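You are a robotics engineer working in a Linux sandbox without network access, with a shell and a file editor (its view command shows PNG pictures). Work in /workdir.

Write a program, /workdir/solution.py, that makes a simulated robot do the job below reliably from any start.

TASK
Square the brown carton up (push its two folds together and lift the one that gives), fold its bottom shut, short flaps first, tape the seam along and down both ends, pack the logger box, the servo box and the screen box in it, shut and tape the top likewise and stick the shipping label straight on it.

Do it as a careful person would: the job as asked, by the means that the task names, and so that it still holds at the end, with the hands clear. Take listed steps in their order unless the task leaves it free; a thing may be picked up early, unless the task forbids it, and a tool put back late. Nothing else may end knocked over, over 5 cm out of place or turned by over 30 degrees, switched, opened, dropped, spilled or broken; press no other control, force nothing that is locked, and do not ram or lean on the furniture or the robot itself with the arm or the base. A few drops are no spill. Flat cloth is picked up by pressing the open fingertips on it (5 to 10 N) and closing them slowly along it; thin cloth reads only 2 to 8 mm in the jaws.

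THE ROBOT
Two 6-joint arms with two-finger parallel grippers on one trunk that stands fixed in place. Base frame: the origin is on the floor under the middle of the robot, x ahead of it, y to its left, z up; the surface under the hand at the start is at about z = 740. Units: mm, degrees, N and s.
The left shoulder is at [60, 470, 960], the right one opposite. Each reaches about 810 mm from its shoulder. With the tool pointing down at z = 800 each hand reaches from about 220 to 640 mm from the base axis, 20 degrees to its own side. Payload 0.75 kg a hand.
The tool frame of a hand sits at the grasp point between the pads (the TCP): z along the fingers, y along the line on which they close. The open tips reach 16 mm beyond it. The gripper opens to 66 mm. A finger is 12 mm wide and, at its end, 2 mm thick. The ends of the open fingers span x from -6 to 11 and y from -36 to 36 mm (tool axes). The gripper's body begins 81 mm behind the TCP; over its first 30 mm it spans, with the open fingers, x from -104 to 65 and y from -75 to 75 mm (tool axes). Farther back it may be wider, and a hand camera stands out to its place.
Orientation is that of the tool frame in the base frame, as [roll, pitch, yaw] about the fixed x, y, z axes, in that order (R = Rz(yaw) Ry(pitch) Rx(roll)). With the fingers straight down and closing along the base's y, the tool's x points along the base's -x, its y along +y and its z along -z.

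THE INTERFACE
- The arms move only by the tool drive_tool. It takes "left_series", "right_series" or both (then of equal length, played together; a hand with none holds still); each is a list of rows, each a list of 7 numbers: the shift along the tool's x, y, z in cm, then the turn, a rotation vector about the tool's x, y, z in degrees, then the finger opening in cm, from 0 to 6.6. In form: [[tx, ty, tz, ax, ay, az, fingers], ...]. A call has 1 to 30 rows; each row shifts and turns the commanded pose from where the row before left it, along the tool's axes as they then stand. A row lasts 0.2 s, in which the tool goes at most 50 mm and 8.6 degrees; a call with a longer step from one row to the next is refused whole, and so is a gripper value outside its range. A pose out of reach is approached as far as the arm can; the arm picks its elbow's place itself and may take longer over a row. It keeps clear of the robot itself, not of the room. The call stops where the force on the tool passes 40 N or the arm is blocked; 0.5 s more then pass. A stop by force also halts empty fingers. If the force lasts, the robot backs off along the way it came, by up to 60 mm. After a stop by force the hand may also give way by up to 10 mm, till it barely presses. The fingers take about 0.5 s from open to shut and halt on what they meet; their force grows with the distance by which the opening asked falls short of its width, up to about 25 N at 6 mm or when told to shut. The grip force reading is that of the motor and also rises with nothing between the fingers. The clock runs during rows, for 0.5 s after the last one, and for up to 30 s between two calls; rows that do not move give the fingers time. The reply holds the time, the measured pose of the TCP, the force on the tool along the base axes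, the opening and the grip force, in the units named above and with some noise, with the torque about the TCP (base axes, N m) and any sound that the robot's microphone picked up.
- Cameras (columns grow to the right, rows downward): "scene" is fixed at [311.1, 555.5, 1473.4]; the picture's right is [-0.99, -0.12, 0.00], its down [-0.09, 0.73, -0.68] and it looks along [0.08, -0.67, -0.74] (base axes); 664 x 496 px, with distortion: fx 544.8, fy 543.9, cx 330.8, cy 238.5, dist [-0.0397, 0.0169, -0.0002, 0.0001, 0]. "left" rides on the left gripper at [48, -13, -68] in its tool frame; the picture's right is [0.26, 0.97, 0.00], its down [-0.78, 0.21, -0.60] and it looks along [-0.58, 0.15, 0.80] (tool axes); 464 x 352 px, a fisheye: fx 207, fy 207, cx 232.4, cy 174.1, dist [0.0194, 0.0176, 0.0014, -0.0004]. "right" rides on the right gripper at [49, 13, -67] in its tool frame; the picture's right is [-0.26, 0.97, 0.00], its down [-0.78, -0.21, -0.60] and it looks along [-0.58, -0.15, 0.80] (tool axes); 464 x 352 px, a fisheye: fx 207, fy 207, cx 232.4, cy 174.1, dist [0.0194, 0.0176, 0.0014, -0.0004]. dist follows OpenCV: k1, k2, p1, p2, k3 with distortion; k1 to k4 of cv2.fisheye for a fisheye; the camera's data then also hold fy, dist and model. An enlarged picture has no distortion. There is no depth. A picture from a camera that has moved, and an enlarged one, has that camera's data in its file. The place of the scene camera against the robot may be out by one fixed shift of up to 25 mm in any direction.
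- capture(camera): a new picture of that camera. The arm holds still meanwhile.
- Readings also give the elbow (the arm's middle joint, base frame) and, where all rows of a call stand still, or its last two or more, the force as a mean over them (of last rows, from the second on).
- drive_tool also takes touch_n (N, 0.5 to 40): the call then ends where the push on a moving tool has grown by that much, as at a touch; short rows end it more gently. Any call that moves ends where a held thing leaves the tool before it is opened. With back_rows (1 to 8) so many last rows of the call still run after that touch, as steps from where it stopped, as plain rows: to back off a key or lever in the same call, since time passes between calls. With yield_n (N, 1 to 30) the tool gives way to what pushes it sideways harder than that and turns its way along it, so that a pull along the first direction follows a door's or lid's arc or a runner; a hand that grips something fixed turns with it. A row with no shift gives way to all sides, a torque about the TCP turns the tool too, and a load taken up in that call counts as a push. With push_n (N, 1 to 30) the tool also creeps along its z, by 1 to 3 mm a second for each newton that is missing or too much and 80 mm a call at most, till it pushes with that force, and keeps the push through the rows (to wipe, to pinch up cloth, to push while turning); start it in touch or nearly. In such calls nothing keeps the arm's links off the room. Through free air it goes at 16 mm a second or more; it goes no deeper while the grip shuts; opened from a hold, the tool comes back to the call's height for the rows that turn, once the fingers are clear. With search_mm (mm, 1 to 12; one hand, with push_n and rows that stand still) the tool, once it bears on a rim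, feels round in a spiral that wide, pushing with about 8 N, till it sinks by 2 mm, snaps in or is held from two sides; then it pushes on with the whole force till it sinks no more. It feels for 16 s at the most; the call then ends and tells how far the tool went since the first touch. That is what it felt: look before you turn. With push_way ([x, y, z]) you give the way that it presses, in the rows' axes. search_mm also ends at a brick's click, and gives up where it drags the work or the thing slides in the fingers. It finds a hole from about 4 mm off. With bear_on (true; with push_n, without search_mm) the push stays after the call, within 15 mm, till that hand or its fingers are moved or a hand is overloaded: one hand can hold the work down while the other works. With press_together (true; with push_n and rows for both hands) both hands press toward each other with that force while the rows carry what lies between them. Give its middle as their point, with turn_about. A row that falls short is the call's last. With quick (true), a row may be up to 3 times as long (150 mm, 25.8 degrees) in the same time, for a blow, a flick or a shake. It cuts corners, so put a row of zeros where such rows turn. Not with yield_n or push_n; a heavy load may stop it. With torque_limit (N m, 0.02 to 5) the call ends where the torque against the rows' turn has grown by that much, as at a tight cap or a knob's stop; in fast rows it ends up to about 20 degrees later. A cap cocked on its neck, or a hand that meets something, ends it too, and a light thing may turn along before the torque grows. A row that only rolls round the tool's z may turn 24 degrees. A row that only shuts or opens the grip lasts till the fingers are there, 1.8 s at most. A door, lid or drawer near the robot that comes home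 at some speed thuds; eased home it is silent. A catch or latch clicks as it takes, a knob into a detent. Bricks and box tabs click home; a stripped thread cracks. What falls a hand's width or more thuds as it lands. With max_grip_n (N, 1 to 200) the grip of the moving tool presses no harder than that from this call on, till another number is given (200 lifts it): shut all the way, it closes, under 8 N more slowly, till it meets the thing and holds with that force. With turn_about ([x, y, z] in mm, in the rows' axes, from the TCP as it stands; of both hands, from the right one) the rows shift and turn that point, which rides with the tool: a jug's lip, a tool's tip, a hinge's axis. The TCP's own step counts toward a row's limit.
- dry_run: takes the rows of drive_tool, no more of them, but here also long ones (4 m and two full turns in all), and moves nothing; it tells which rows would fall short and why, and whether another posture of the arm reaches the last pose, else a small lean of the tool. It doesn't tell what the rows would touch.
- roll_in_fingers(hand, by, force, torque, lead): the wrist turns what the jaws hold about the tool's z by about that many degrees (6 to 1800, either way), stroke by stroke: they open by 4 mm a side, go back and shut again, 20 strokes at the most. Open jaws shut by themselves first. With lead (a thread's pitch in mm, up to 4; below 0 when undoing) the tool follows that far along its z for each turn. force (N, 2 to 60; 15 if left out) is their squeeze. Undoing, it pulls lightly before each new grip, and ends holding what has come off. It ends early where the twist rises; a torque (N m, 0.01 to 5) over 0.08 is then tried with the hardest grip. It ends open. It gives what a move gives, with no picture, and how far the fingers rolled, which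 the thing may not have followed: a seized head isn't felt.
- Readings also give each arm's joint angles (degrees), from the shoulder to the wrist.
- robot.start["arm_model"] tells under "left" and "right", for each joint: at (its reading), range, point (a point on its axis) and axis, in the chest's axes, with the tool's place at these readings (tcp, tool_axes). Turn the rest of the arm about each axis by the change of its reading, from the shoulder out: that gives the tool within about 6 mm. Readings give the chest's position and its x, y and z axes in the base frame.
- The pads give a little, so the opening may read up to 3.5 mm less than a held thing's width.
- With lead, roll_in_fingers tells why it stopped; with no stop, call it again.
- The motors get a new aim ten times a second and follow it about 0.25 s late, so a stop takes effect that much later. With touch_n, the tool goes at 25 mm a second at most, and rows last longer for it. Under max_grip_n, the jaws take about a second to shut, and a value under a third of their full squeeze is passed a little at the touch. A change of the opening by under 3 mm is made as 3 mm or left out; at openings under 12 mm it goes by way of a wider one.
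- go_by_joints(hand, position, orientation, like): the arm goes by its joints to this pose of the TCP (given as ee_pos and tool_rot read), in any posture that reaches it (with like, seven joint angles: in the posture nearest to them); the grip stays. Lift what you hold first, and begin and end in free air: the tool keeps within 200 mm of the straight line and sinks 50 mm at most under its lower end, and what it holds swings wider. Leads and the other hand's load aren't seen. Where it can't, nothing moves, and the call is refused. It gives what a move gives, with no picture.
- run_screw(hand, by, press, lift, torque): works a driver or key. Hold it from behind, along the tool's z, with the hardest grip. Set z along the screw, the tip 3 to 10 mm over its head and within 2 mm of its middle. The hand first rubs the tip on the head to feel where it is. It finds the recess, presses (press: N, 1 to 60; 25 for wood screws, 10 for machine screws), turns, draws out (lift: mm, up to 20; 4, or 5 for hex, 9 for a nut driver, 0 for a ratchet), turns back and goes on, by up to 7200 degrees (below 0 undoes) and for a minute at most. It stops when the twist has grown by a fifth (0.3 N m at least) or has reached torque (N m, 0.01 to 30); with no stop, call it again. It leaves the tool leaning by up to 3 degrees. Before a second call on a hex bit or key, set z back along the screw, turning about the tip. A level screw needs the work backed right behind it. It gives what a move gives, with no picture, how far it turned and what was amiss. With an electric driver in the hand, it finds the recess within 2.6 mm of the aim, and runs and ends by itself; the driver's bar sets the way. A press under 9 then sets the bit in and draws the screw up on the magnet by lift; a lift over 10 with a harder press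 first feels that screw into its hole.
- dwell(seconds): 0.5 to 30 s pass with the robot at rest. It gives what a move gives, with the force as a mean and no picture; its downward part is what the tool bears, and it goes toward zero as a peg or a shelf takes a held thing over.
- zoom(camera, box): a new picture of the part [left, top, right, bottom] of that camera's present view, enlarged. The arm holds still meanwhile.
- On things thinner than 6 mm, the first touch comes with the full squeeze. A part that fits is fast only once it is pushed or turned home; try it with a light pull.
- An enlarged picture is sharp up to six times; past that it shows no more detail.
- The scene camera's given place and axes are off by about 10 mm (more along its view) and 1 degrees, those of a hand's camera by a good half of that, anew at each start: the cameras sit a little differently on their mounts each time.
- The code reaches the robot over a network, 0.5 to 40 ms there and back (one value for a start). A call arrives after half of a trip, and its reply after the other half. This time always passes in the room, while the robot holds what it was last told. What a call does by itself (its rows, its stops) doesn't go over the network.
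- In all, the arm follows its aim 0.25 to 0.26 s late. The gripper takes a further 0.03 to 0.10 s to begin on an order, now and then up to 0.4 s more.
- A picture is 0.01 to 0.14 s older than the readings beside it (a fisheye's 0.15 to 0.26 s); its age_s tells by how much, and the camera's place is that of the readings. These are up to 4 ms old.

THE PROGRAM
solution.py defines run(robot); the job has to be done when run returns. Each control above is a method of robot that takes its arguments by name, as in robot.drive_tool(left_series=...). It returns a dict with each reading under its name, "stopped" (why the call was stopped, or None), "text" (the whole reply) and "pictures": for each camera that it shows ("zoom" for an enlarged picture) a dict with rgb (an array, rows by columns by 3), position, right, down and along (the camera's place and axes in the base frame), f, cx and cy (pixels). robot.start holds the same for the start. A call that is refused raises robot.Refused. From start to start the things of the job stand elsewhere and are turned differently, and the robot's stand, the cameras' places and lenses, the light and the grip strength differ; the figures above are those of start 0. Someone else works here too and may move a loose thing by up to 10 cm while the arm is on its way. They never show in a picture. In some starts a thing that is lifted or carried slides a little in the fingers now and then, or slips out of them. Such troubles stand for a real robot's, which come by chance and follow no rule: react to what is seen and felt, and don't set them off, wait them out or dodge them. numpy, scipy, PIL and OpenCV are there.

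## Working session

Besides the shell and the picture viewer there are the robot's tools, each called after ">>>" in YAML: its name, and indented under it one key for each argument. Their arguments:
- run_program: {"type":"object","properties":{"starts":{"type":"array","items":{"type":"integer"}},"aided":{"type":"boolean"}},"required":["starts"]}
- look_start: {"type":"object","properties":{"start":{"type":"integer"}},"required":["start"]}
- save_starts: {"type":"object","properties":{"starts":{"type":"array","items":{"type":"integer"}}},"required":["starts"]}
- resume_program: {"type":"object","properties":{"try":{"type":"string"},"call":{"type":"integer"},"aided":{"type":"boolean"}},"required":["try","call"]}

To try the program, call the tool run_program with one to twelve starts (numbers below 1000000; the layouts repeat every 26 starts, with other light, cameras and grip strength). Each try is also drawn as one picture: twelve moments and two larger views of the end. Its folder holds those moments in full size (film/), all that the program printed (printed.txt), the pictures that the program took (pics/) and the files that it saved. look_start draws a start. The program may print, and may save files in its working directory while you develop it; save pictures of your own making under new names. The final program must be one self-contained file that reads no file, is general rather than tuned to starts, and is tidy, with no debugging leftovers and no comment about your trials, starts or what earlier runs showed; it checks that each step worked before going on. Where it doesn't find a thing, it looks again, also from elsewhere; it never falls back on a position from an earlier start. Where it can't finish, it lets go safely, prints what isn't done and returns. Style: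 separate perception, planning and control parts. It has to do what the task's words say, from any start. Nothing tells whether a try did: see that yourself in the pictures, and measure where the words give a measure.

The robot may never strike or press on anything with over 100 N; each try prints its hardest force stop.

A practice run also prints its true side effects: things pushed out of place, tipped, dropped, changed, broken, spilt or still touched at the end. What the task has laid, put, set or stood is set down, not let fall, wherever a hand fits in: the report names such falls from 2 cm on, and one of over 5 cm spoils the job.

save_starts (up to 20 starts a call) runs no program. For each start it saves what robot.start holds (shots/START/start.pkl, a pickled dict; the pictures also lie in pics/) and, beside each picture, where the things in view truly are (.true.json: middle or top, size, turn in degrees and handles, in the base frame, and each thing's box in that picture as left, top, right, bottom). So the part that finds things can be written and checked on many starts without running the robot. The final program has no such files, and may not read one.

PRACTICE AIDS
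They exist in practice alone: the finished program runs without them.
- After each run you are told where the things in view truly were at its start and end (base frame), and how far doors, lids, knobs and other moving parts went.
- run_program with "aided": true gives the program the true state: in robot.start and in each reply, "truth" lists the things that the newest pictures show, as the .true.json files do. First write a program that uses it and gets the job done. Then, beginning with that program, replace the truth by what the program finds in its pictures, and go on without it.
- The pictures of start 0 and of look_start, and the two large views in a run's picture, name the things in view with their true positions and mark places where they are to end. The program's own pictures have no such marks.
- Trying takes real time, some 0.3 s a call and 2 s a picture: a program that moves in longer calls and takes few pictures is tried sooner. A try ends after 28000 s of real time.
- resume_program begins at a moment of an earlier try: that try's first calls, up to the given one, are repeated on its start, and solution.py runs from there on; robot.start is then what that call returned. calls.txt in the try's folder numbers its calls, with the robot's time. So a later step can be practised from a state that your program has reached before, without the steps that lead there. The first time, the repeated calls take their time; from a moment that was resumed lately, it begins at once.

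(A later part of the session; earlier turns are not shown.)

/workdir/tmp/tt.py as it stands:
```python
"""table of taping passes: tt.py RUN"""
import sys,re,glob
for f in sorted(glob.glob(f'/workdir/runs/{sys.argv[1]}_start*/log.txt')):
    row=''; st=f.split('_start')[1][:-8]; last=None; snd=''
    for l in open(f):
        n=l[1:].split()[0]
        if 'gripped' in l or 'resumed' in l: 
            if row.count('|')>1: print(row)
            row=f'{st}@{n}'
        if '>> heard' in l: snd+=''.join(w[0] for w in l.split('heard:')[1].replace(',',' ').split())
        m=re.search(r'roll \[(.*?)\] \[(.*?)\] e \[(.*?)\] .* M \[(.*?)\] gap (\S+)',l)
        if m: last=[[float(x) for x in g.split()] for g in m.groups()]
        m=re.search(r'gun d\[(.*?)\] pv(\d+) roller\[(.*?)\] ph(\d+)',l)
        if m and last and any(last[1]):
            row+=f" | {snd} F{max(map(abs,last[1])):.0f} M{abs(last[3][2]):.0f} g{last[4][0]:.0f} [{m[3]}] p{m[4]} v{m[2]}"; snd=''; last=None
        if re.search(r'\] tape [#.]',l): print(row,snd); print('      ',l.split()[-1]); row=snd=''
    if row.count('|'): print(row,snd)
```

>>> run_program:
  starts: [52,56,60,63,73,77,68,87]
  aided: true

```text
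start 52: the program ran to its end; ended at 1240 s after 898 calls; force stops 0; side effects: none; picture: runs/114_start52/film.png
truly, at the start (base frame, mm): logger box middle [542.0, 143.0, 760.0], turned -27.0 degrees; brown carton inside top [284.0, -41.0, 818.0], turned -94.0 degrees; servo box middle [605.0, -196.0, 757.0], turned 141.0 degrees; screen box middle [520.0, -31.0, 755.0], turned 75.0 degrees; shipping label middle [539.0, -322.0, 815.0], turned -87.0 degrees; label feeder middle [565.0, -320.0, 777.0], turned -87.0 degrees; brown carton left wall middle [327.0, -9.0, 748.0], turned to 2.0 degrees (shut 90.0, open 0.0); red tape gun middle [458.0, -501.0, 769.0], turned 3.0 degrees; brown carton left bottom flap middle [247.0, -3.0, 748.0], turned to 0.0 degrees (shut 90.0, open 0.0); brown carton left top flap middle [406.0, -16.0, 748.0], turned to 0.0 degrees (shut 90.0, open 0.0); brown carton back top flap middle [396.0, -200.0, 751.0], turned to 0.0 degrees (shut 90.0, open 0.0); brown carton front bottom flap middle [240.0, -38.0, 742.0], turned to 0.0 degrees (shut 90.0, open 0.0); brown carton front top flap middle [407.0, -51.0, 742.0], turned to 0.0 degrees (shut 90.0, open 0.0); brown carton back wall middle [312.0, -194.0, 751.0], turned to 178.0 degrees (shut 90.0, open 0.0); brown carton back bottom flap middle [229.0, -187.0, 751.0], turned to 0.0 degrees (shut 90.0, open 0.0); yellow cloth middle [577.0, 342.0, 763.0], its own corners [[670.0, 352.0, 741.0], [631.0, 289.0, 741.0], [522.0, 301.0, 741.0], [547.0, 438.0, 750.0]], 22% lying open
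truly, at the end (base frame, mm): brown carton middle [398.0, 42.0, 787.0], turned -12.0 degrees; shipping label middle [376.0, -68.0, 835.0], turned -103.0 degrees; red tape gun middle [461.0, -506.0, 769.0], turned 2.0 degrees; label feeder middle [565.0, -320.0, 777.0], turned -87.0 degrees; yellow cloth middle [573.0, 391.0, 758.0], its own corners [[670.0, 353.0, 742.0], [631.0, 289.0, 741.0], [490.0, 400.0, 741.0], [535.0, 443.0, 741.0]], 23% lying open; brown carton back wall middle [371.0, -109.0, 787.0], turned to 92.6 degrees (shut 90.0, open 0.0); brown carton back top flap middle [380.0, -72.0, 833.0], turned to 90.2 degrees (shut 90.0, open 0.0); brown carton right top flap middle [456.0, -51.0, 829.0], turned to 89.9 degrees (shut 90.0, open 0.0); brown carton left top flap middle [313.0, -16.0, 829.0], turned to 89.9 degrees (shut 90.0, open 0.0); brown carton back bottom flap middle [380.0, -72.0, 742.0], turned to 90.0 degrees (shut 90.0, open 0.0); brown carton front top flap middle [390.0, 5.0, 833.0], turned to 90.2 degrees (shut 90.0, open 0.0); brown carton left wall middle [275.0, -9.0, 787.0], turned to 87.4 degrees (shut 90.0, open 0.0); brown carton right wall middle [494.0, -57.0, 787.0], turned to 87.4 degrees (shut 90.0, open 0.0)
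truly, parts that move: brown carton left wall turns from 90 (shut) to 0 (open) degrees: 2 at the start, 2 to 135 on the way, 87.4 at the end; brown carton left bottom flap turns from 90 (shut) to 0 (open) degrees: 0 at the start, 0 to 95 on the way, 89.7 at the end; brown carton left top flap turns from 90 (shut) to 0 (open) degrees: 0 at the start, 0 to 93.1 on the way, 89.9 at the end; brown carton back top flap turns from 90 (shut) to 0 (open) degrees: 0 at the start, -2 to 90.3 on the way, 90.2 at the end; brown carton front bottom flap turns from 90 (shut) to 0 (open) degrees: 0 at the start, 0 to 90.3 on the way, 90 at the end; brown carton front top flap turns from 90 (shut) to 0 (open) degrees: 0 at the start, -2.4 to 90.3 on the way, 90.2 at the end; brown carton back wall turns from 90 (shut) to 0 (open) degrees: 178 at the start, 45 to 178 on the way, 92.6 at the end; brown carton back bottom flap turns from 90 (shut) to 0 (open) degrees: 0 at the start, -1.9 to 90.3 on the way, 90 at the end
ok retries 0 | 896 calls 1240s sim 1288s real

start 56: the program ran to its end; ended at 1231 s after 904 calls; force stops 0; side effects: none; picture: runs/114_start56/film.png
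truly, at the start (base frame, mm): brown carton middle [371.0, -70.0, 742.0], turned -66.0 degrees; logger box middle [365.0, 207.0, 760.0], turned 55.0 degrees; brown carton inside top [335.0, -86.0, 818.0], turned -66.0 degrees; servo box middle [574.0, 119.0, 757.0], turned 179.0 degrees; screen box middle [638.0, -90.0, 755.0], turned -134.0 degrees; shipping label middle [626.0, -242.0, 815.0], turned -108.0 degrees; brown carton back wall middle [432.0, -207.0, 751.0], turned to 178.0 degrees (shut 90.0, open 0.0); brown carton back bottom flap middle [355.0, -241.0, 751.0], turned to 0.0 degrees (shut 90.0, open 0.0); brown carton back top flap middle [508.0, -173.0, 751.0], turned to 0.0 degrees (shut 90.0, open 0.0); brown carton front bottom flap middle [295.0, -103.0, 742.0], turned to 0.0 degrees (shut 90.0, open 0.0); brown carton left wall middle [357.0, -38.0, 748.0], turned to 2.0 degrees (shut 90.0, open 0.0); brown carton left top flap middle [430.0, -5.0, 748.0], turned to 0.0 degrees (shut 90.0, open 0.0); brown carton left bottom flap middle [284.0, -70.0, 748.0], turned to 0.0 degrees (shut 90.0, open 0.0); brown carton front top flap middle [448.0, -36.0, 742.0], turned to 0.0 degrees (shut 90.0, open 0.0); label feeder middle [651.0, -249.0, 777.0], turned -108.0 degrees; red tape gun middle [497.0, -474.0, 769.0], turned -11.0 degrees
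truly, at the end (base frame, mm): brown carton middle [406.0, 47.0, 787.0], turned -11.0 degrees; shipping label middle [383.0, -61.0, 835.0], turned -101.0 degrees; red tape gun middle [504.0, -479.0, 769.0], turned -13.0 degrees; brown carton back wall middle [378.0, -105.0, 787.0], turned to 90.8 degrees (shut 90.0, open 0.0); brown carton back top flap middle [385.0, -67.0, 833.0], turned to 90.1 degrees (shut 90.0, open 0.0); yellow cloth middle [623.0, 434.0, 760.0], its own corners [[720.0, 407.0, 742.0], [687.0, 350.0, 741.0], [537.0, 462.0, 741.0], [581.0, 502.0, 741.0]], 21% lying open; brown carton left top flap middle [320.0, -15.0, 829.0], turned to 89.8 degrees (shut 90.0, open 0.0); brown carton right top flap middle [464.0, -44.0, 829.0], turned to 89.8 degrees (shut 90.0, open 0.0); label feeder middle [651.0, -249.0, 777.0], turned -108.0 degrees; brown carton front top flap middle [398.0, 9.0, 833.0], turned to 90.1 degrees (shut 90.0, open 0.0); brown carton left wall middle [282.0, -8.0, 787.0], turned to 89.2 degrees (shut 90.0, open 0.0); brown carton right wall middle [502.0, -51.0, 787.0], turned to 89.2 degrees (shut 90.0, open 0.0)
truly, parts that move: brown carton back wall turns from 90 (shut) to 0 (open) degrees: 178 at the start, 45 to 178 on the way, 90.8 at the end; brown carton back bottom flap turns from 90 (shut) to 0 (open) degrees: 0 at the start, -1.8 to 90.3 on the way, 90 at the end; brown carton back top flap turns from 90 (shut) to 0 (open) degrees: 0 at the start, -1.8 to 90.3 on the way, 90.1 at the end; brown carton front bottom flap turns from 90 (shut) to 0 (open) degrees: 0 at the start, 0 to 90.3 on the way, 90 at the end; brown carton left wall turns from 90 (shut) to 0 (open) degrees: 2 at the start, 2 to 135 on the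 way, 89.2 at the end; brown carton left top flap turns from 90 (shut) to 0 (open) degrees: 0 at the start, 0 to 92.2 on the way, 89.8 at the end; brown carton left bottom flap turns from 90 (shut) to 0 (open) degrees: 0 at the start, 0 to 94 on the way, 89.7 at the end; brown carton front top flap turns from 90 (shut) to 0 (open) degrees: 0 at the start, -2.4 to 90.3 on the way, 90.1 at the end
ok retries 0 | 902 calls 1231s sim 1275s real

start 60: the program ran to its end; ended at 1474 s after 1089 calls; force stops 5, the hardest at 47 N; side effects: parcel gun is still touched; picture: runs/114_start60/film.png
truly, at the start (base frame, mm): brown carton middle [423.0, -112.0, 742.0], turned -89.0 degrees; logger box middle [317.0, 213.0, 760.0], turned 15.0 degrees; brown carton inside top [384.0, -113.0, 818.0], turned -89.0 degrees; servo box middle [456.0, 180.0, 757.0], turned -87.0 degrees; screen box middle [608.0, 67.0, 755.0], turned -126.0 degrees; shipping label middle [612.0, -223.0, 815.0], turned -118.0 degrees; brown carton back bottom flap middle [342.0, -263.0, 751.0], turned to 0.0 degrees (shut 90.0, open 0.0); brown carton back wall middle [426.0, -262.0, 751.0], turned to 178.0 degrees (shut 90.0, open 0.0); brown carton front bottom flap middle [340.0, -114.0, 742.0], turned to 0.0 degrees (shut 90.0, open 0.0); brown carton left bottom flap middle [343.0, -78.0, 748.0], turned to 0.0 degrees (shut 90.0, open 0.0); brown carton left wall middle [423.0, -77.0, 748.0], turned to 2.0 degrees (shut 90.0, open 0.0); brown carton back top flap middle [510.0, -261.0, 751.0], turned to 0.0 degrees (shut 90.0, open 0.0); brown carton front top flap middle [507.0, -111.0, 742.0], turned to 0.0 degrees (shut 90.0, open 0.0); brown carton left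 top flap middle [503.0, -76.0, 748.0], turned to 0.0 degrees (shut 90.0, open 0.0); label feeder middle [635.0, -235.0, 777.0], turned -118.0 degrees; red tape gun middle [572.0, -476.0, 769.0], turned 1.0 degrees
truly, at the end (base frame, mm): brown carton middle [404.0, 47.0, 787.0], turned -14.0 degrees; shipping label middle [612.0, -223.0, 815.0], turned -118.0 degrees; brown carton back wall middle [374.0, -104.0, 787.0], turned to 92.5 degrees (shut 90.0, open 0.0); brown carton back top flap middle [383.0, -67.0, 833.0], turned to 89.8 degrees (shut 90.0, open 0.0); red tape gun middle [245.0, -65.0, 830.0], turned 156.0 degrees; yellow cloth middle [627.0, 392.0, 763.0], its own corners [[720.0, 402.0, 741.0], [681.0, 339.0, 741.0], [572.0, 351.0, 741.0], [597.0, 488.0, 750.0]], 22% lying open; brown carton right top flap middle [460.0, -47.0, 829.0], turned to 89.7 degrees (shut 90.0, open 0.0); brown carton left top flap middle [318.0, -9.0, 829.0], turned to 89.7 degrees (shut 90.0, open 0.0); brown carton front top flap middle [395.0, 10.0, 833.0], turned to 90.0 degrees (shut 90.0, open 0.0); label feeder middle [635.0, -235.0, 777.0], turned -118.0 degrees; brown carton right wall middle [497.0, -55.0, 787.0], turned to 87.5 degrees (shut 90.0, open 0.0); brown carton left wall middle [280.0, -2.0, 787.0], turned to 87.5 degrees (shut 90.0, open 0.0)
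truly, parts that move: brown carton back bottom flap turns from 90 (shut) to 0 (open) degrees: 0 at the start, -1.9 to 90.3 on the way, 90 at the end; brown carton back wall turns from 90 (shut) to 0 (open) degrees: 178 at the start, 45.8 to 178 on the way, 92.5 at the end; brown carton front bottom flap turns from 90 (shut) to 0 (open) degrees: 0 at the start, 0 to 90.3 on the way, 90 at the end; brown carton left bottom flap turns from 90 (shut) to 0 (open) degrees: 0 at the start, 0 to 94.9 on the way, 89.7 at the end; brown carton left wall turns from 90 (shut) to 0 (open) degrees: 2 at the start, 2 to 134.2 on the way, 87.5 at the end; brown carton back top flap turns from 90 (shut) to 0 (open) degrees: 0 at the start, -2 to 90.3 on the way, 89.8 at the end; brown carton front top flap turns from 90 (shut) to 0 (open) degrees: 0 at the start, -3.4 to 90.4 on the way, 90 at the end; brown carton left top flap turns from 90 (shut) to 0 (open) degrees: 0 at the start, 0 to 92.5 on the way, 89.7 at the end
FAILED shutting and taping the top: the right arm is blocked retries 4 | 1081 calls 1474s sim 1573s real

start 63: the program ran to its end; ended at 1299 s after 939 calls; force stops 0; side effects: none; picture: runs/114_start63/film.png
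truly, at the start (base frame, mm): brown carton middle [395.0, -150.0, 742.0], turned -51.0 degrees; logger box middle [448.0, 79.0, 760.0], turned -79.0 degrees; brown carton inside top [365.0, -175.0, 818.0], turned -51.0 degrees; servo box middle [322.0, 131.0, 757.0], turned -38.0 degrees; screen box middle [634.0, -120.0, 755.0], turned 149.0 degrees; shipping label middle [669.0, -407.0, 815.0], turned -95.0 degrees; brown carton back bottom flap middle [425.0, -320.0, 751.0], turned to 0.0 degrees (shut 90.0, open 0.0); brown carton left wall middle [373.0, -123.0, 748.0], turned to 2.0 degrees (shut 90.0, open 0.0); brown carton left top flap middle [435.0, -73.0, 748.0], turned to 0.0 degrees (shut 90.0, open 0.0); brown carton left bottom flap middle [311.0, -173.0, 748.0], turned to 0.0 degrees (shut 90.0, open 0.0); brown carton back wall middle [490.0, -267.0, 751.0], turned to 178.0 degrees (shut 90.0, open 0.0); brown carton front top flap middle [461.0, -98.0, 742.0], turned to 0.0 degrees (shut 90.0, open 0.0); brown carton front bottom flap middle [330.0, -203.0, 742.0], turned to 0.0 degrees (shut 90.0, open 0.0); red tape gun middle [442.0, -580.0, 769.0], turned 2.0 degrees; brown carton back top flap middle [555.0, -214.0, 751.0], turned to 0.0 degrees (shut 90.0, open 0.0); label feeder middle [695.0, -409.0, 777.0], turned -95.0 degrees
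truly, at the end (base frame, mm): brown carton middle [399.0, 43.0, 787.0], turned -11.0 degrees; shipping label middle [376.0, -64.0, 835.0], turned -102.0 degrees; red tape gun middle [450.0, -581.0, 769.0], turned 3.0 degrees; brown carton back wall middle [372.0, -108.0, 787.0], turned to 91.4 degrees (shut 90.0, open 0.0); brown carton back top flap middle [380.0, -70.0, 833.0], turned to 90.2 degrees (shut 90.0, open 0.0); yellow cloth middle [627.0, 292.0, 763.0], its own corners [[720.0, 302.0, 741.0], [681.0, 239.0, 741.0], [572.0, 251.0, 741.0], [597.0, 388.0, 750.0]], 22% lying open; brown carton left top flap middle [313.0, -17.0, 829.0], turned to 89.9 degrees (shut 90.0, open 0.0); brown carton right top flap middle [458.0, -47.0, 829.0], turned to 89.9 degrees (shut 90.0, open 0.0); brown carton back bottom flap middle [380.0, -70.0, 742.0], turned to 90.0 degrees (shut 90.0, open 0.0); brown carton front top flap middle [391.0, 6.0, 833.0], turned to 90.2 degrees (shut 90.0, open 0.0); brown carton left wall middle [276.0, -10.0, 787.0], turned to 88.6 degrees (shut 90.0, open 0.0); brown carton right wall middle [495.0, -54.0, 787.0], turned to 88.6 degrees (shut 90.0, open 0.0)
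truly, parts that move: brown carton back bottom flap turns from 90 (shut) to 0 (open) degrees: 0 at the start, -1.7 to 90.3 on the way, 90 at the end; brown carton left wall turns from 90 (shut) to 0 (open) degrees: 2 at the start, 2 to 135 on the way, 88.6 at the end; brown carton left top flap turns from 90 (shut) to 0 (open) degrees: 0 at the start, 0 to 91.9 on the way, 89.9 at the end; brown carton left bottom flap turns from 90 (shut) to 0 (open) degrees: 0 at the start, 0 to 93.1 on the way, 89.7 at the end; brown carton back wall turns from 90 (shut) to 0 (open) degrees: 178 at the start, 45 to 178 on the way, 91.4 at the end; brown carton front top flap turns from 90 (shut) to 0 (open) degrees: 0 at the start, -2.1 to 90.3 on the way, 90.2 at the end; brown carton front bottom flap turns from 90 (shut) to 0 (open) degrees: 0 at the start, 0 to 90.3 on the way, 90 at the end; brown carton back top flap turns from 90 (shut) to 0 (open) degrees: 0 at the start, -1.9 to 90.3 on the way, 90.2 at the end
ok retries 0 | 937 calls 1299s sim 1335s real

start 73: the program ran to its end; ended at 1233 s after 922 calls; force stops 0; side effects: none; picture: runs/114_start73/film.png
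truly, at the start (base frame, mm): brown carton middle [294.0, 29.0, 742.0], turned -103.0 degrees; logger box middle [526.0, 27.0, 760.0], turned 50.0 degrees; brown carton inside top [256.0, 38.0, 818.0], turned -103.0 degrees; servo box middle [462.0, -126.0, 757.0], turned 115.0 degrees; screen box middle [450.0, 213.0, 755.0], turned -43.0 degrees; shipping label middle [488.0, -264.0, 815.0], turned -96.0 degrees; brown carton back top flap middle [341.0, -136.0, 751.0], turned to 0.0 degrees (shut 90.0, open 0.0); brown carton back wall middle [259.0, -117.0, 751.0], turned to 178.0 degrees (shut 90.0, open 0.0); brown carton front top flap middle [376.0, 10.0, 742.0], turned to 0.0 degrees (shut 90.0, open 0.0); brown carton back bottom flap middle [178.0, -97.0, 751.0], turned to 0.0 degrees (shut 90.0, open 0.0); brown carton left top flap middle [380.0, 45.0, 748.0], turned to 0.0 degrees (shut 90.0, open 0.0); brown carton left wall middle [302.0, 63.0, 748.0], turned to 2.0 degrees (shut 90.0, open 0.0); brown carton front bottom flap middle [213.0, 49.0, 742.0], turned to 0.0 degrees (shut 90.0, open 0.0); label feeder middle [514.0, -267.0, 777.0], turned -96.0 degrees; brown carton left bottom flap middle [225.0, 82.0, 748.0], turned to 0.0 degrees (shut 90.0, open 0.0); red tape gun middle [468.0, -452.0, 769.0], turned -15.0 degrees
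truly, at the end (base frame, mm): brown carton middle [399.0, 40.0, 787.0], turned -13.0 degrees; shipping label middle [376.0, -68.0, 835.0], turned -104.0 degrees; red tape gun middle [475.0, -458.0, 769.0], turned -18.0 degrees; yellow cloth middle [517.0, 405.0, 760.0], its own corners [[620.0, 402.0, 741.0], [581.0, 339.0, 741.0], [456.0, 357.0, 758.0], [500.0, 486.0, 741.0]], 23% lying open; label feeder middle [514.0, -267.0, 777.0], turned -96.0 degrees; brown carton back wall middle [370.0, -110.0, 787.0], turned to 92.6 degrees (shut 90.0, open 0.0); brown carton back top flap middle [379.0, -73.0, 833.0], turned to 90.2 degrees (shut 90.0, open 0.0); brown carton right top flap middle [456.0, -54.0, 829.0], turned to 89.9 degrees (shut 90.0, open 0.0); brown carton left top flap middle [313.0, -16.0, 829.0], turned to 89.9 degrees (shut 90.0, open 0.0); brown carton back bottom flap middle [379.0, -73.0, 742.0], turned to 90.0 degrees (shut 90.0, open 0.0); brown carton front top flap middle [391.0, 3.0, 833.0], turned to 90.2 degrees (shut 90.0, open 0.0); brown carton right wall middle [494.0, -61.0, 787.0], turned to 87.4 degrees (shut 90.0, open 0.0); brown carton left wall middle [276.0, -9.0, 787.0], turned to 87.4 degrees (shut 90.0, open 0.0)
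truly, parts that move: brown carton back top flap turns from 90 (shut) to 0 (open) degrees: 0 at the start, -2 to 90.3 on the way, 90.2 at the end; brown carton back wall turns from 90 (shut) to 0 (open) degrees: 178 at the start, 45 to 178 on the way, 92.6 at the end; brown carton front top flap turns from 90 (shut) to 0 (open) degrees: 0 at the start, -3.4 to 90.3 on the way, 90.2 at the end; brown carton back bottom flap turns from 90 (shut) to 0 (open) degrees: 0 at the start, -2.2 to 90.3 on the way, 90 at the end; brown carton left top flap turns from 90 (shut) to 0 (open) degrees: 0 at the start, 0 to 93.9 on the way, 89.9 at the end; brown carton left wall turns from 90 (shut) to 0 (open) degrees: 2 at the start, 2 to 135 on the way, 87.4 at the end; brown carton front bottom flap turns from 90 (shut) to 0 (open) degrees: 0 at the start, 0 to 90.3 on the way, 90 at the end; brown carton left bottom flap turns from 90 (shut) to 0 (open) degrees: 0 at the start, 0 to 94.8 on the way, 89.7 at the end
ok retries 0 | 922 calls 1233s sim 1286s real

start 77: the program ran to its end; ended at 1299 s after 954 calls; force stops 0; side effects: none; picture: runs/114_start77/film.png
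truly, at the start (base frame, mm): brown carton middle [396.0, -100.0, 742.0], turned -77.0 degrees; logger box middle [417.0, 166.0, 760.0], turned 20.0 degrees; brown carton inside top [357.0, -109.0, 818.0], turned -77.0 degrees; servo box middle [611.0, 165.0, 757.0], turned 10.0 degrees; screen box middle [639.0, -165.0, 755.0], turned -5.0 degrees; shipping label middle [673.0, -308.0, 815.0], turned -95.0 degrees; brown carton back bottom flap middle [347.0, -265.0, 751.0], turned to 0.0 degrees (shut 90.0, open 0.0); brown carton back wall middle [429.0, -246.0, 751.0], turned to 178.0 degrees (shut 90.0, open 0.0); brown carton front bottom flap middle [314.0, -119.0, 742.0], turned to 0.0 degrees (shut 90.0, open 0.0); brown carton left bottom flap middle [310.0, -83.0, 748.0], turned to 0.0 degrees (shut 90.0, open 0.0); brown carton left wall middle [388.0, -66.0, 748.0], turned to 2.0 degrees (shut 90.0, open 0.0); brown carton back top flap middle [510.0, -228.0, 751.0], turned to 0.0 degrees (shut 90.0, open 0.0); brown carton front top flap middle [477.0, -82.0, 742.0], turned to 0.0 degrees (shut 90.0, open 0.0); brown carton left top flap middle [466.0, -48.0, 748.0], turned to 0.0 degrees (shut 90.0, open 0.0); red tape gun middle [427.0, -425.0, 769.0], turned 12.0 degrees; label feeder middle [699.0, -310.0, 777.0], turned -95.0 degrees
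truly, at the end (base frame, mm): brown carton middle [391.0, 40.0, 787.0], turned -12.0 degrees; shipping label middle [369.0, -68.0, 835.0], turned -103.0 degrees; red tape gun middle [434.0, -427.0, 769.0], turned 12.0 degrees; brown carton back wall middle [366.0, -112.0, 787.0], turned to 92.5 degrees (shut 90.0, open 0.0); brown carton back top flap middle [374.0, -75.0, 833.0], turned to 90.1 degrees (shut 90.0, open 0.0); yellow cloth middle [627.0, 393.0, 763.0], its own corners [[720.0, 402.0, 741.0], [681.0, 339.0, 741.0], [572.0, 351.0, 741.0], [597.0, 488.0, 750.0]], 22% lying open; brown carton right top flap middle [450.0, -53.0, 829.0], turned to 89.8 degrees (shut 90.0, open 0.0); brown carton left top flap middle [307.0, -19.0, 829.0], turned to 89.8 degrees (shut 90.0, open 0.0); brown carton front top flap middle [383.0, 2.0, 833.0], turned to 90.2 degrees (shut 90.0, open 0.0); brown carton left wall middle [269.0, -13.0, 787.0], turned to 87.5 degrees (shut 90.0, open 0.0); brown carton right wall middle [488.0, -60.0, 787.0], turned to 87.5 degrees (shut 90.0, open 0.0)
truly, parts that move: brown carton back bottom flap turns from 90 (shut) to 0 (open) degrees: 0 at the start, -1.7 to 90.3 on the way, 90 at the end; brown carton back wall turns from 90 (shut) to 0 (open) degrees: 178 at the start, 45 to 178 on the way, 92.5 at the end; brown carton front bottom flap turns from 90 (shut) to 0 (open) degrees: 0 at the start, 0 to 90.3 on the way, 90 at the end; brown carton left bottom flap turns from 90 (shut) to 0 (open) degrees: 0 at the start, 0 to 92.7 on the way, 89.7 at the end; brown carton left wall turns from 90 (shut) to 0 (open) degrees: 2 at the start, 2 to 135 on the way, 87.5 at the end; brown carton back top flap turns from 90 (shut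) to 0 (open) degrees: 0 at the start, -1.9 to 90.3 on the way, 90.1 at the end; brown carton front top flap turns from 90 (shut) to 0 (open) degrees: 0 at the start, -6.1 to 90.3 on the way, 90.2 at the end; brown carton left top flap turns from 90 (shut) to 0 (open) degrees: 0 at the start, -0.4 to 93.9 on the way, 89.8 at the end
ok retries 0 | 952 calls 1299s sim 1340s real

start 68: the program ran to its end; ended at 1327 s after 996 calls; force stops 0; side effects: none; picture: runs/114_start68/film.png
truly, at the start (base frame, mm): brown carton middle [372.0, -62.0, 742.0], turned -97.0 degrees; logger box middle [290.0, 148.0, 760.0], turned 3.0 degrees; brown carton inside top [333.0, -57.0, 818.0], turned -97.0 degrees; servo box middle [522.0, 178.0, 757.0], turned 8.0 degrees; screen box middle [393.0, 137.0, 755.0], turned -15.0 degrees; shipping label middle [625.0, -237.0, 815.0], turned -110.0 degrees; brown carton back top flap middle [436.0, -221.0, 751.0], turned to 0.0 degrees (shut 90.0, open 0.0); brown carton back wall middle [353.0, -211.0, 751.0], turned to 178.0 degrees (shut 90.0, open 0.0); brown carton back bottom flap middle [270.0, -200.0, 751.0], turned to 0.0 degrees (shut 90.0, open 0.0); brown carton front top flap middle [455.0, -73.0, 742.0], turned to 0.0 degrees (shut 90.0, open 0.0); brown carton left top flap middle [456.0, -37.0, 748.0], turned to 0.0 degrees (shut 90.0, open 0.0); brown carton left wall middle [376.0, -27.0, 748.0], turned to 2.0 degrees (shut 90.0, open 0.0); brown carton front bottom flap middle [289.0, -51.0, 742.0], turned to 0.0 degrees (shut 90.0, open 0.0); brown carton left bottom flap middle [297.0, -17.0, 748.0], turned to 0.0 degrees (shut 90.0, open 0.0); label feeder middle [650.0, -246.0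, 777.0], turned -110.0 degrees; red tape gun middle [545.0, -463.0, 769.0], turned 6.0 degrees
truly, at the end (base frame, mm): brown carton middle [401.0, 40.0, 787.0], turned -13.0 degrees; shipping label middle [376.0, -68.0, 835.0], turned -104.0 degrees; red tape gun middle [550.0, -466.0, 769.0], turned 5.0 degrees; brown carton back wall middle [372.0, -111.0, 787.0], turned to 92.6 degrees (shut 90.0, open 0.0); brown carton back top flap middle [381.0, -74.0, 833.0], turned to 90.2 degrees (shut 90.0, open 0.0); yellow cloth middle [627.0, 393.0, 763.0], its own corners [[720.0, 402.0, 741.0], [681.0, 339.0, 741.0], [572.0, 352.0, 741.0], [604.0, 491.0, 742.0]], 22% lying open; brown carton right top flap middle [458.0, -54.0, 829.0], turned to 89.9 degrees (shut 90.0, open 0.0); brown carton left top flap middle [315.0, -17.0, 829.0], turned to 89.9 degrees (shut 90.0, open 0.0); brown carton back bottom flap middle [381.0, -74.0, 742.0], turned to 90.0 degrees (shut 90.0, open 0.0); brown carton front top flap middle [392.0, 3.0, 833.0], turned to 90.2 degrees (shut 90.0, open 0.0); brown carton left wall middle [277.0, -10.0, 787.0], turned to 87.4 degrees (shut 90.0, open 0.0); brown carton right wall middle [495.0, -61.0, 787.0], turned to 87.4 degrees (shut 90.0, open 0.0); label feeder middle [650.0, -246.0, 777.0], turned -110.0 degrees
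truly, parts that move: brown carton back top flap turns from 90 (shut) to 0 (open) degrees: 0 at the start, -1.8 to 90.3 on the way, 90.2 at the end; brown carton back wall turns from 90 (shut) to 0 (open) degrees: 178 at the start, 45 to 178 on the way, 92.6 at the end; brown carton back bottom flap turns from 90 (shut) to 0 (open) degrees: 0 at the start, -1.9 to 90.3 on the way, 90 at the end; brown carton front top flap turns from 90 (shut) to 0 (open) degrees: 0 at the start, -2.1 to 90.3 on the way, 90.2 at the end; brown carton left top flap turns from 90 (shut) to 0 (open) degrees: 0 at the start, 0 to 91.8 on the way, 89.9 at the end; brown carton left wall turns from 90 (shut) to 0 (open) degrees: 2 at the start, 2 to 135 on the way, 87.4 at the end; brown carton front bottom flap turns from 90 (shut) to 0 (open) degrees: 0 at the start, 0 to 90.3 on the way, 90 at the end; brown carton left bottom flap turns from 90 (shut) to 0 (open) degrees: 0 at the start, 0 to 93.6 on the way, 89.7 at the end
ok retries 1 | 992 calls 1327s sim 1367s real

start 87: the program ran to its end; ended at 814 s after 557 calls; force stops 0; side effects: none; picture: runs/114_start87/film.png
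truly, at the start (base frame, mm): logger box middle [611.0, 29.0, 760.0], turned -148.0 degrees; brown carton inside top [375.0, -55.0, 818.0], turned -90.0 degrees; servo box middle [583.0, 161.0, 757.0], turned 103.0 degrees; screen box middle [674.0, -129.0, 755.0], turned -108.0 degrees; shipping label middle [630.0, -280.0, 815.0], turned -90.0 degrees; brown carton left bottom flap middle [335.0, -20.0, 748.0], turned to 0.0 degrees (shut 90.0, open 0.0); brown carton left wall middle [415.0, -20.0, 748.0], turned to 2.0 degrees (shut 90.0, open 0.0); brown carton front bottom flap middle [331.0, -55.0, 742.0], turned to 0.0 degrees (shut 90.0, open 0.0); brown carton left top flap middle [495.0, -20.0, 748.0], turned to 0.0 degrees (shut 90.0, open 0.0); brown carton front top flap middle [499.0, -55.0, 742.0], turned to 0.0 degrees (shut 90.0, open 0.0); brown carton back bottom flap middle [331.0, -205.0, 751.0], turned to 0.0 degrees (shut 90.0, open 0.0); brown carton back wall middle [415.0, -205.0, 751.0], turned to 178.0 degrees (shut 90.0, open 0.0); brown carton back top flap middle [499.0, -205.0, 751.0], turned to 0.0 degrees (shut 90.0, open 0.0); red tape gun middle [449.0, -446.0, 769.0], turned 10.0 degrees
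truly, at the end (base frame, mm): brown carton middle [247.0, -5.0, 787.0], turned 90.0 degrees; logger box middle [608.0, 185.0, 794.0], turned -129.0 degrees; brown carton inside top [324.0, -4.0, 748.0], turned 90.0 degrees; servo box middle [583.0, 161.0, 757.0], turned 103.0 degrees; screen box middle [674.0, -129.0, 755.0], turned -108.0 degrees; shipping label middle [630.0, -280.0, 815.0], turned -90.0 degrees; red tape gun middle [454.0, -446.0, 769.0], turned 10.0 degrees; brown carton right top flap middle [323.0, 111.0, 867.0], turned to -0.0 degrees (shut 90.0, open 0.0); brown carton left top flap middle [325.0, -113.0, 867.0], turned to 0.1 degrees (shut 90.0, open 0.0); brown carton right wall middle [323.0, 111.0, 787.0], turned to 87.5 degrees (shut 90.0, open 0.0); brown carton left wall middle [325.0, -113.0, 787.0], turned to 87.5 degrees (shut 90.0, open 0.0); yellow cloth middle [627.0, 393.0, 763.0], its own corners [[720.0, 402.0, 741.0], [681.0, 339.0, 741.0], [572.0, 351.0, 741.0], [597.0, 488.0, 750.0]], 22% lying open; brown carton right bottom flap middle [325.0, 73.0, 746.0], turned to 89.9 degrees (shut 90.0, open 0.0); brown carton left bottom flap middle [323.0, -75.0, 746.0], turned to 89.9 degrees (shut 90.0, open 0.0); brown carton front top flap middle [248.0, -5.0, 871.0], turned to 1.0 degrees (shut 90.0, open 0.0); brown carton back top flap middle [400.0, 3.0, 871.0], turned to 0.4 degrees (shut 90.0, open 0.0)
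truly, parts that move: brown carton left bottom flap turns from 90 (shut) to 0 (open) degrees: 0 at the start, 0 to 94.7 on the way, 89.9 at the end; brown carton left wall turns from 90 (shut) to 0 (open) degrees: 2 at the start, 2 to 135 on the way, 87.5 at the end; brown carton front bottom flap turns from 90 (shut) to 0 (open) degrees: 0 at the start, 0 to 90.3 on the way, 90.2 at the end; brown carton left top flap turns from 90 (shut) to 0 (open) degrees: 0 at the start, 0 to 0.1 on the way, 0.1 at the end; brown carton front top flap turns from 90 (shut) to 0 (open) degrees: 0 at the start, -2.1 to 6.9 on the way, 1 at the end; brown carton back bottom flap turns from 90 (shut) to 0 (open) degrees: 0 at the start, -2 to 90.3 on the way, 90.1 at the end; brown carton back wall turns from 90 (shut) to 0 (open) degrees: 178 at the start, 45 to 178 on the way, 92.5 at the end; brown carton back top flap turns from 90 (shut) to 0 (open) degrees: 0 at the start, -1.8 to 4.5 on the way, 0.4 at the end
FAILED packing the logger box: the logger box does not go into the carton retries 4 | 556 calls 814s sim 849s real
```

```bash
cd /workdir; grep -H -E "RETRY|\] tape [#.?]|label \[.*yaw|in carton" runs/114_*/log.txt | sed 's/runs.114_start//; s/.log.txt//; s/ [0-9]*s\]/]/' | awk '/in carton/{printf "%s %s|", substr($1,1,2), $NF; next} {print}' | cut -c1-170; python tmp/tt.py 114 | grep -v '^ ' | sed 's/ F[0-9]* M[0-9]* g[0-9]*//g' | cut -c1-200
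```

```text
52:[430] tape #########################################################.########### 3 0.85
52 0.86|52 0.76|52 0.97|52:[809] tape #########################################################.########### 3 0.85
52:[895] label [-1.0 47.8 35.7] yaw -0.53 0 [835.0, 835.0]
56:[453] tape ##################################################################### 3 0.90
56 0.90|56 0.85|56 0.86|56:[827] tape ##################################################################### 3 0.88
56:[901] label [-2.5 47.8 32.9] yaw 0.12 0 [835.0, 835.0]
60:[494] tape ##################################################################### 3 0.89
60 1.00|60 0.87|60 1.00|60:[859] RETRY the right hand cannot reach [ 530. -496.  765.]
60:[918] RETRY the tape gun is not to be found
60:[1004] RETRY the right arm is blocked
60:[1073] RETRY the right arm is blocked
63:[480] tape ##################################################################### 3 0.92
63 0.91|63 0.84|63 0.87|63:[858] tape #########################################################.########### 3 0.86
63:[936] label [-3.1 47.7 33.1] yaw -0.70 0 [835.0, 835.0]
68:[322] RETRY the carton does not stay in its place
68:[527] tape ############.############################################.########### 3 0.84
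68 0.92|68 0.85|68 1.00|68:[909] tape ############.############################################.##########? 3 0.89
68:[991] label [-2.7 47.7 34.0] yaw -0.75 0 [835.0, 835.0]
73:[459] tape #########################################################.########### 3 0.82
73 0.92|73 0.89|73 0.71|73:[845] tape #########################################################.########### 3 0.88
73:[921] label [-0.8 47.8 34.2] yaw -0.47 0 [835.0, 835.0]
77:[491] tape #########################################################.########### 3 0.90
77 0.95|77 0.89|77 1.00|77:[868] tape #########################################################.########### 3 0.89
77:[951] label [-2.7 47.8 33.0] yaw -0.97 0 [835.0, 835.0]
87:[415] tape ###########.#############################################.########### 3 0.85
87:[486] RETRY the logger box does not go into the carton
87:[508] RETRY the logger box does not go into the carton
87:[530] RETRY the logger box does not go into the carton
87:[552] RETRY the logger box does not go into the carton
52@328 | r [-5 125 -8] p83 v51 | rr [5 50 14] p79 v52 | rrr [3 -98 15] p79 v52 |  [3 -106 15] p78 v52 | rr [3 -125 -16] p38 v53 | r [4 -125 -53] p38 v52 s
52@706 | rr [-3 127 -1] p82 v54 | rr [6 49 13] p79 v53 | rrr [6 -99 14] p79 v53 |  [5 -106 14] p79 v53 | r [-2 -124 -13] p37 v53 | r [3 -125 -42] p37 v54 srsrs
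56@348 | r [-7 125 -7] p79 v54 | rr [3 53 13] p78 v54 | rrr [4 -94 13] p78 v54 |  [3 -103 14] p77 v54 | r [1 -127 -15] p38 v54 | r [0 -126 -52] p38 v54 s
56@729 | rr [-7 123 3] p81 v52 | r [8 50 13] p79 v52 | rrr [8 -95 13] p78 v52 |  [5 -106 13] p78 v52 | r [4 -127 -17] p38 v52 | rsr [8 -125 -46] p37 v52 s
60@385 | r [-4 127 -6] p81 v54 | rr [6 57 14] p77 v53 | rrr [3 -90 14] p77 v54 |  [6 -99 14] p77 v54 | r [2 -126 -11] p36 v54 | r [3 -126 -50] p36 v54 s
60@772 | rr [-2 126 -3] p82 v53 | rr [8 53 12] p78 v53 | rrr [6 -91 13] p78 v53 | r [5 -100 13] p77 v53 | r [1 -124 -10] p36 v54 | r [3 -123 -39] p36 v54 s
63@381 | r [-7 126 -7] p81 v54 | rr [5 51 14] p79 v54 | rrr [4 -94 14] p78 v54 |  [2 -104 14] p78 v54 | r [3 -125 -15] p37 v54 | r [6 -126 -52] p37 v54 s
63@749 | rsrsr [-8 125 -6] p79 v52 | rr [6 49 13] p79 v52 | rrr [5 -96 13] p78 v52 |  [4 -104 13] p78 v52 | r [4 -126 -15] p37 v53 | rsr [6 -126 -46] p37 v52 srs
68@423 | r [-9 127 -7] p80 v53 | rr [4 55 15] p78 v53 | rrr [4 -94 16] p78 v53 |  [3 -99 16] p77 v53 | rr [2 -126 -16] p37 v54 | r [3 -127 -53] p37 v53 s
68@804 | rr [-4 125 -10] p81 v53 | rr [7 52 13] p78 v52 | rrr [5 -93 14] p78 v52 | r [5 -103 15] p78 v53 | r [1 -126 -15] p37 v53 | r [3 -126 -44] p37 v53 srsrs
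73@359 | r [-5 127 -9] p82 v52 | rr [4 49 14] p79 v51 | rrr [4 -99 14] p79 v51 |  [2 -107 15] p78 v52 | rr [4 -125 -18] p38 v51 | r [4 -126 -55] p38 v51 s
73@741 | rr [-4 125 -4] p83 v51 | rr [6 47 13] p80 v51 | rrr [5 -100 13] p79 v51 |  [5 -108 13] p79 v50 | r [1 -127 -17] p38 v52 | rsr [6 -128 -49] p39 v51 rs
77@388 | r [-6 126 -7] p80 v52 | rr [7 48 14] p79 v52 | rrr [5 -100 14] p79 v52 |  [3 -108 14] p79 v52 | r [3 -126 -16] p38 v52 | r [5 -126 -52] p37 v52 s
77@766 | rr [-6 126 -2] p82 v52 | rr [8 47 12] p80 v51 | rrr [6 -100 13] p79 v51 |  [4 -107 13] p79 v52 | r [1 -125 -14] p37 v52 | r [4 -125 -44] p37 v52 srsrs
87@314 | r [-6 125 -5] p82 v53 | rr [3 49 14] p79 v53 | rrr [4 -100 14] p79 v53 |  [2 -107 14] p78 v54 | r [2 -127 -17] p38 v54 | r [4 -129 -55] p39 v53 s
```

```bash
cd /workdir && tmp/L 87 "making room" 34 150 | grep -v "true"
```

```text
[66] ===== making room
[66] left []
[66] slide True 25.00
[66] grips [-122.7 0 12.9] [0.7 0 -0.7] [267.5 0 20] [-0.9 0 0.3]
[74]   see carton [417.2 -54.7 -90.5 2.3] share 0.96 u-90/0.00 th2 bot 0 - 0 0
[82] beside | L [419 74 754] e[1 -0 1 -0 -0 0] F[3 -2 -2] g0 | R [415 -328 760] e[-0 0 0 0 0 -0] F[-4 -0 1] g0
[84] clamped | L [420 71 752] e[2 3 -1 0 0 0] F[-1 9 -2] g0 | R [417 -326 759] e[2 -4 -1 0 -0 -0] F[7 -8 -1] g0
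[85] carried | L [323 204 760] e[-1 1 -1 1 -0 -0] F[-1 9 -0] g0 | R [327 -192 766] e[3 -4 -2 -0 -0 -1] F[-1 -10 -2] g0
[94]   see carton [324.9 82.7 -89.5 2.6] share 0.97 u-88.7/-0.00 th2 bot -0 -0 0 0
[94] stage logger box left [460 430 760] room 25.39 tilt 40.00 4
[99]   see logger box [614.3 31.4 121.4] share 1.00 err [3.3 2.4 -0.6] z760 t0
[102] at box | L [591 70 778] e[1 0 1 0 -0 -0] F[7 -3 -2] g66
[103] gap 54.00 11.10
[105] REFUSED go_by_joints : it found no way there; nothing moved
[106] STOP stopped in row 12 (left hand): the held thing left the tool; the commanded pose is now the measured one
[107] >> left hand out of reach, approached as far as the arm can: row 11 (row 11: the arm can't take that pose from this posture; short by 29 mm and 
[112]   see logger box [644.3 192.6 140.7] share 0.47 err [36.3 7.6 -0.3] z794 t0
[112] left ['logger box', 'servo box', 'screen box']
[112] ===== squaring the carton
[112] left ['logger box', 'servo box', 'screen box']
[120]   see carton [325.1 82.8 -89.2 2.4] share 0.90 u-88.7/-0.00 th2 bot -0 -0 0 0
[125] tip on table -1.75 -0.36
[143] pushed -40 | L [314 214 749] e[2 20 0 0 -1 4] F[4 21 4] g0 | R [322 -182 757] e[5 -32 -1 -2 -0 -5] F[7 -23 0] g0
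[144] lifted | L [314 214 749] e[2 20 0 0 -1 4] F[3 20 4] g0 | R [317 -180 777] e[0 -30 -5 -2 -0 -4] F[8 -20 -9] g0
[145] 18 | L [314 214 750] e[-0 1 2 0 -0 -0] F[3 11 1] g0 | R [321 -174 799] e[4 -7 -0 -0 -0 -1] F[-3 -18 -4] g0
[146] 28 | L [313 214 750] e[-0 1 2 0 -0 -0] F[0 8 0] g0 | R [325 -163 825] e[8 -6 2 0 -0 -1] F[-1 -15 -3] g0
[147] 40 | L [313 215 750] e[-0 1 2 0 -0 0] F[2 6 -1] g0 | R [326 -145 850] e[9 -4 4 0 -0 -1] F[-1 -9 -2] g0
[148] 52 | L [314 216 750] e[1 2 2 0 -0 0] F[0 4 0] g0 | R [326 -124 870] e[9 -5 3 0 -0 -1] F[-1 -8 -2] g0
```

```bash
cd /workdir && ls && wc -l dev/*.py && cat build.py && cat stub.py
```

```text
build.py
dev
dev_113
dev_ctx9_backup
dev_old
mont.py
pics
runs
shots
solution.py
start0
stub.py
tmp
   156 dev/base.py
    59 dev/bot.py
    12 dev/c1.py
    31 dev/c2.py
    15 dev/c3.py
   381 dev/core.py
    66 dev/dbg.py
    72 dev/ex.py
    48 dev/ex1.py
    13 dev/ex2.py
    82 dev/fit.py
    37 dev/hand.py
    98 dev/har.py
     8 dev/hist.py
    17 dev/id.py
    11 dev/id2.py
    11 dev/id3.py
   328 dev/job.py
   859 dev/job2.py
    17 dev/ortho.py
    25 dev/ov.py
    86 dev/plan.py
    33 dev/sdbg.py
    13 dev/sdbg2.py
   476 dev/see.py
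    24 dev/shapes.py
   320 dev/ways.py
  3298 total
"""joins the dev modules into solution.py (or the file named)"""
import re,sys
head='''"""Squares up a flat carton, shuts and tapes its bottom, packs three boxes, shuts and tapes its top and labels it.

Units are millimetres, degrees and newtons. The parts, in order: geometry, control, perception, planning, the job."""
from contextlib import suppress
from functools import cache, partial
from itertools import chain as chained, islice, product

import cv2
import numpy as np
from scipy.ndimage import map_coordinates, uniform_filter1d
from scipy.spatial.transform import Rotation
'''
def body(n):
    L=[l for l in open(f'/workdir/dev/{n}.py').read().split('\n') if not l.rstrip().endswith('#dbg') and not re.match(r'(from|import) |""".*"""$',l)]
    return '\n'.join(L).strip('\n')
bar=lambda t:'\n\n\n# '+f'{t} '.ljust(110,'-')+'\n\n'
core=body('core'); i=core.index('SAG, GIVE =')
out=head.rstrip('\n')+bar('Geometry and kinematics')+core[:i].rstrip()+'\n\n\n'+body('plan')+bar('Control')+core[i:]+bar('Perception')+body('see')+bar('Planning')+body('ways')+bar('The job')+body('job2')+'\n'
open(sys.argv[1] if sys.argv[1:] else '/workdir/solution.py','w').write(out); print(out.count('\n'),'lines')
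import sys; sys.path.insert(0,'/workdir/dev')
from har import *
def run(robot): Dev(robot).go()
```

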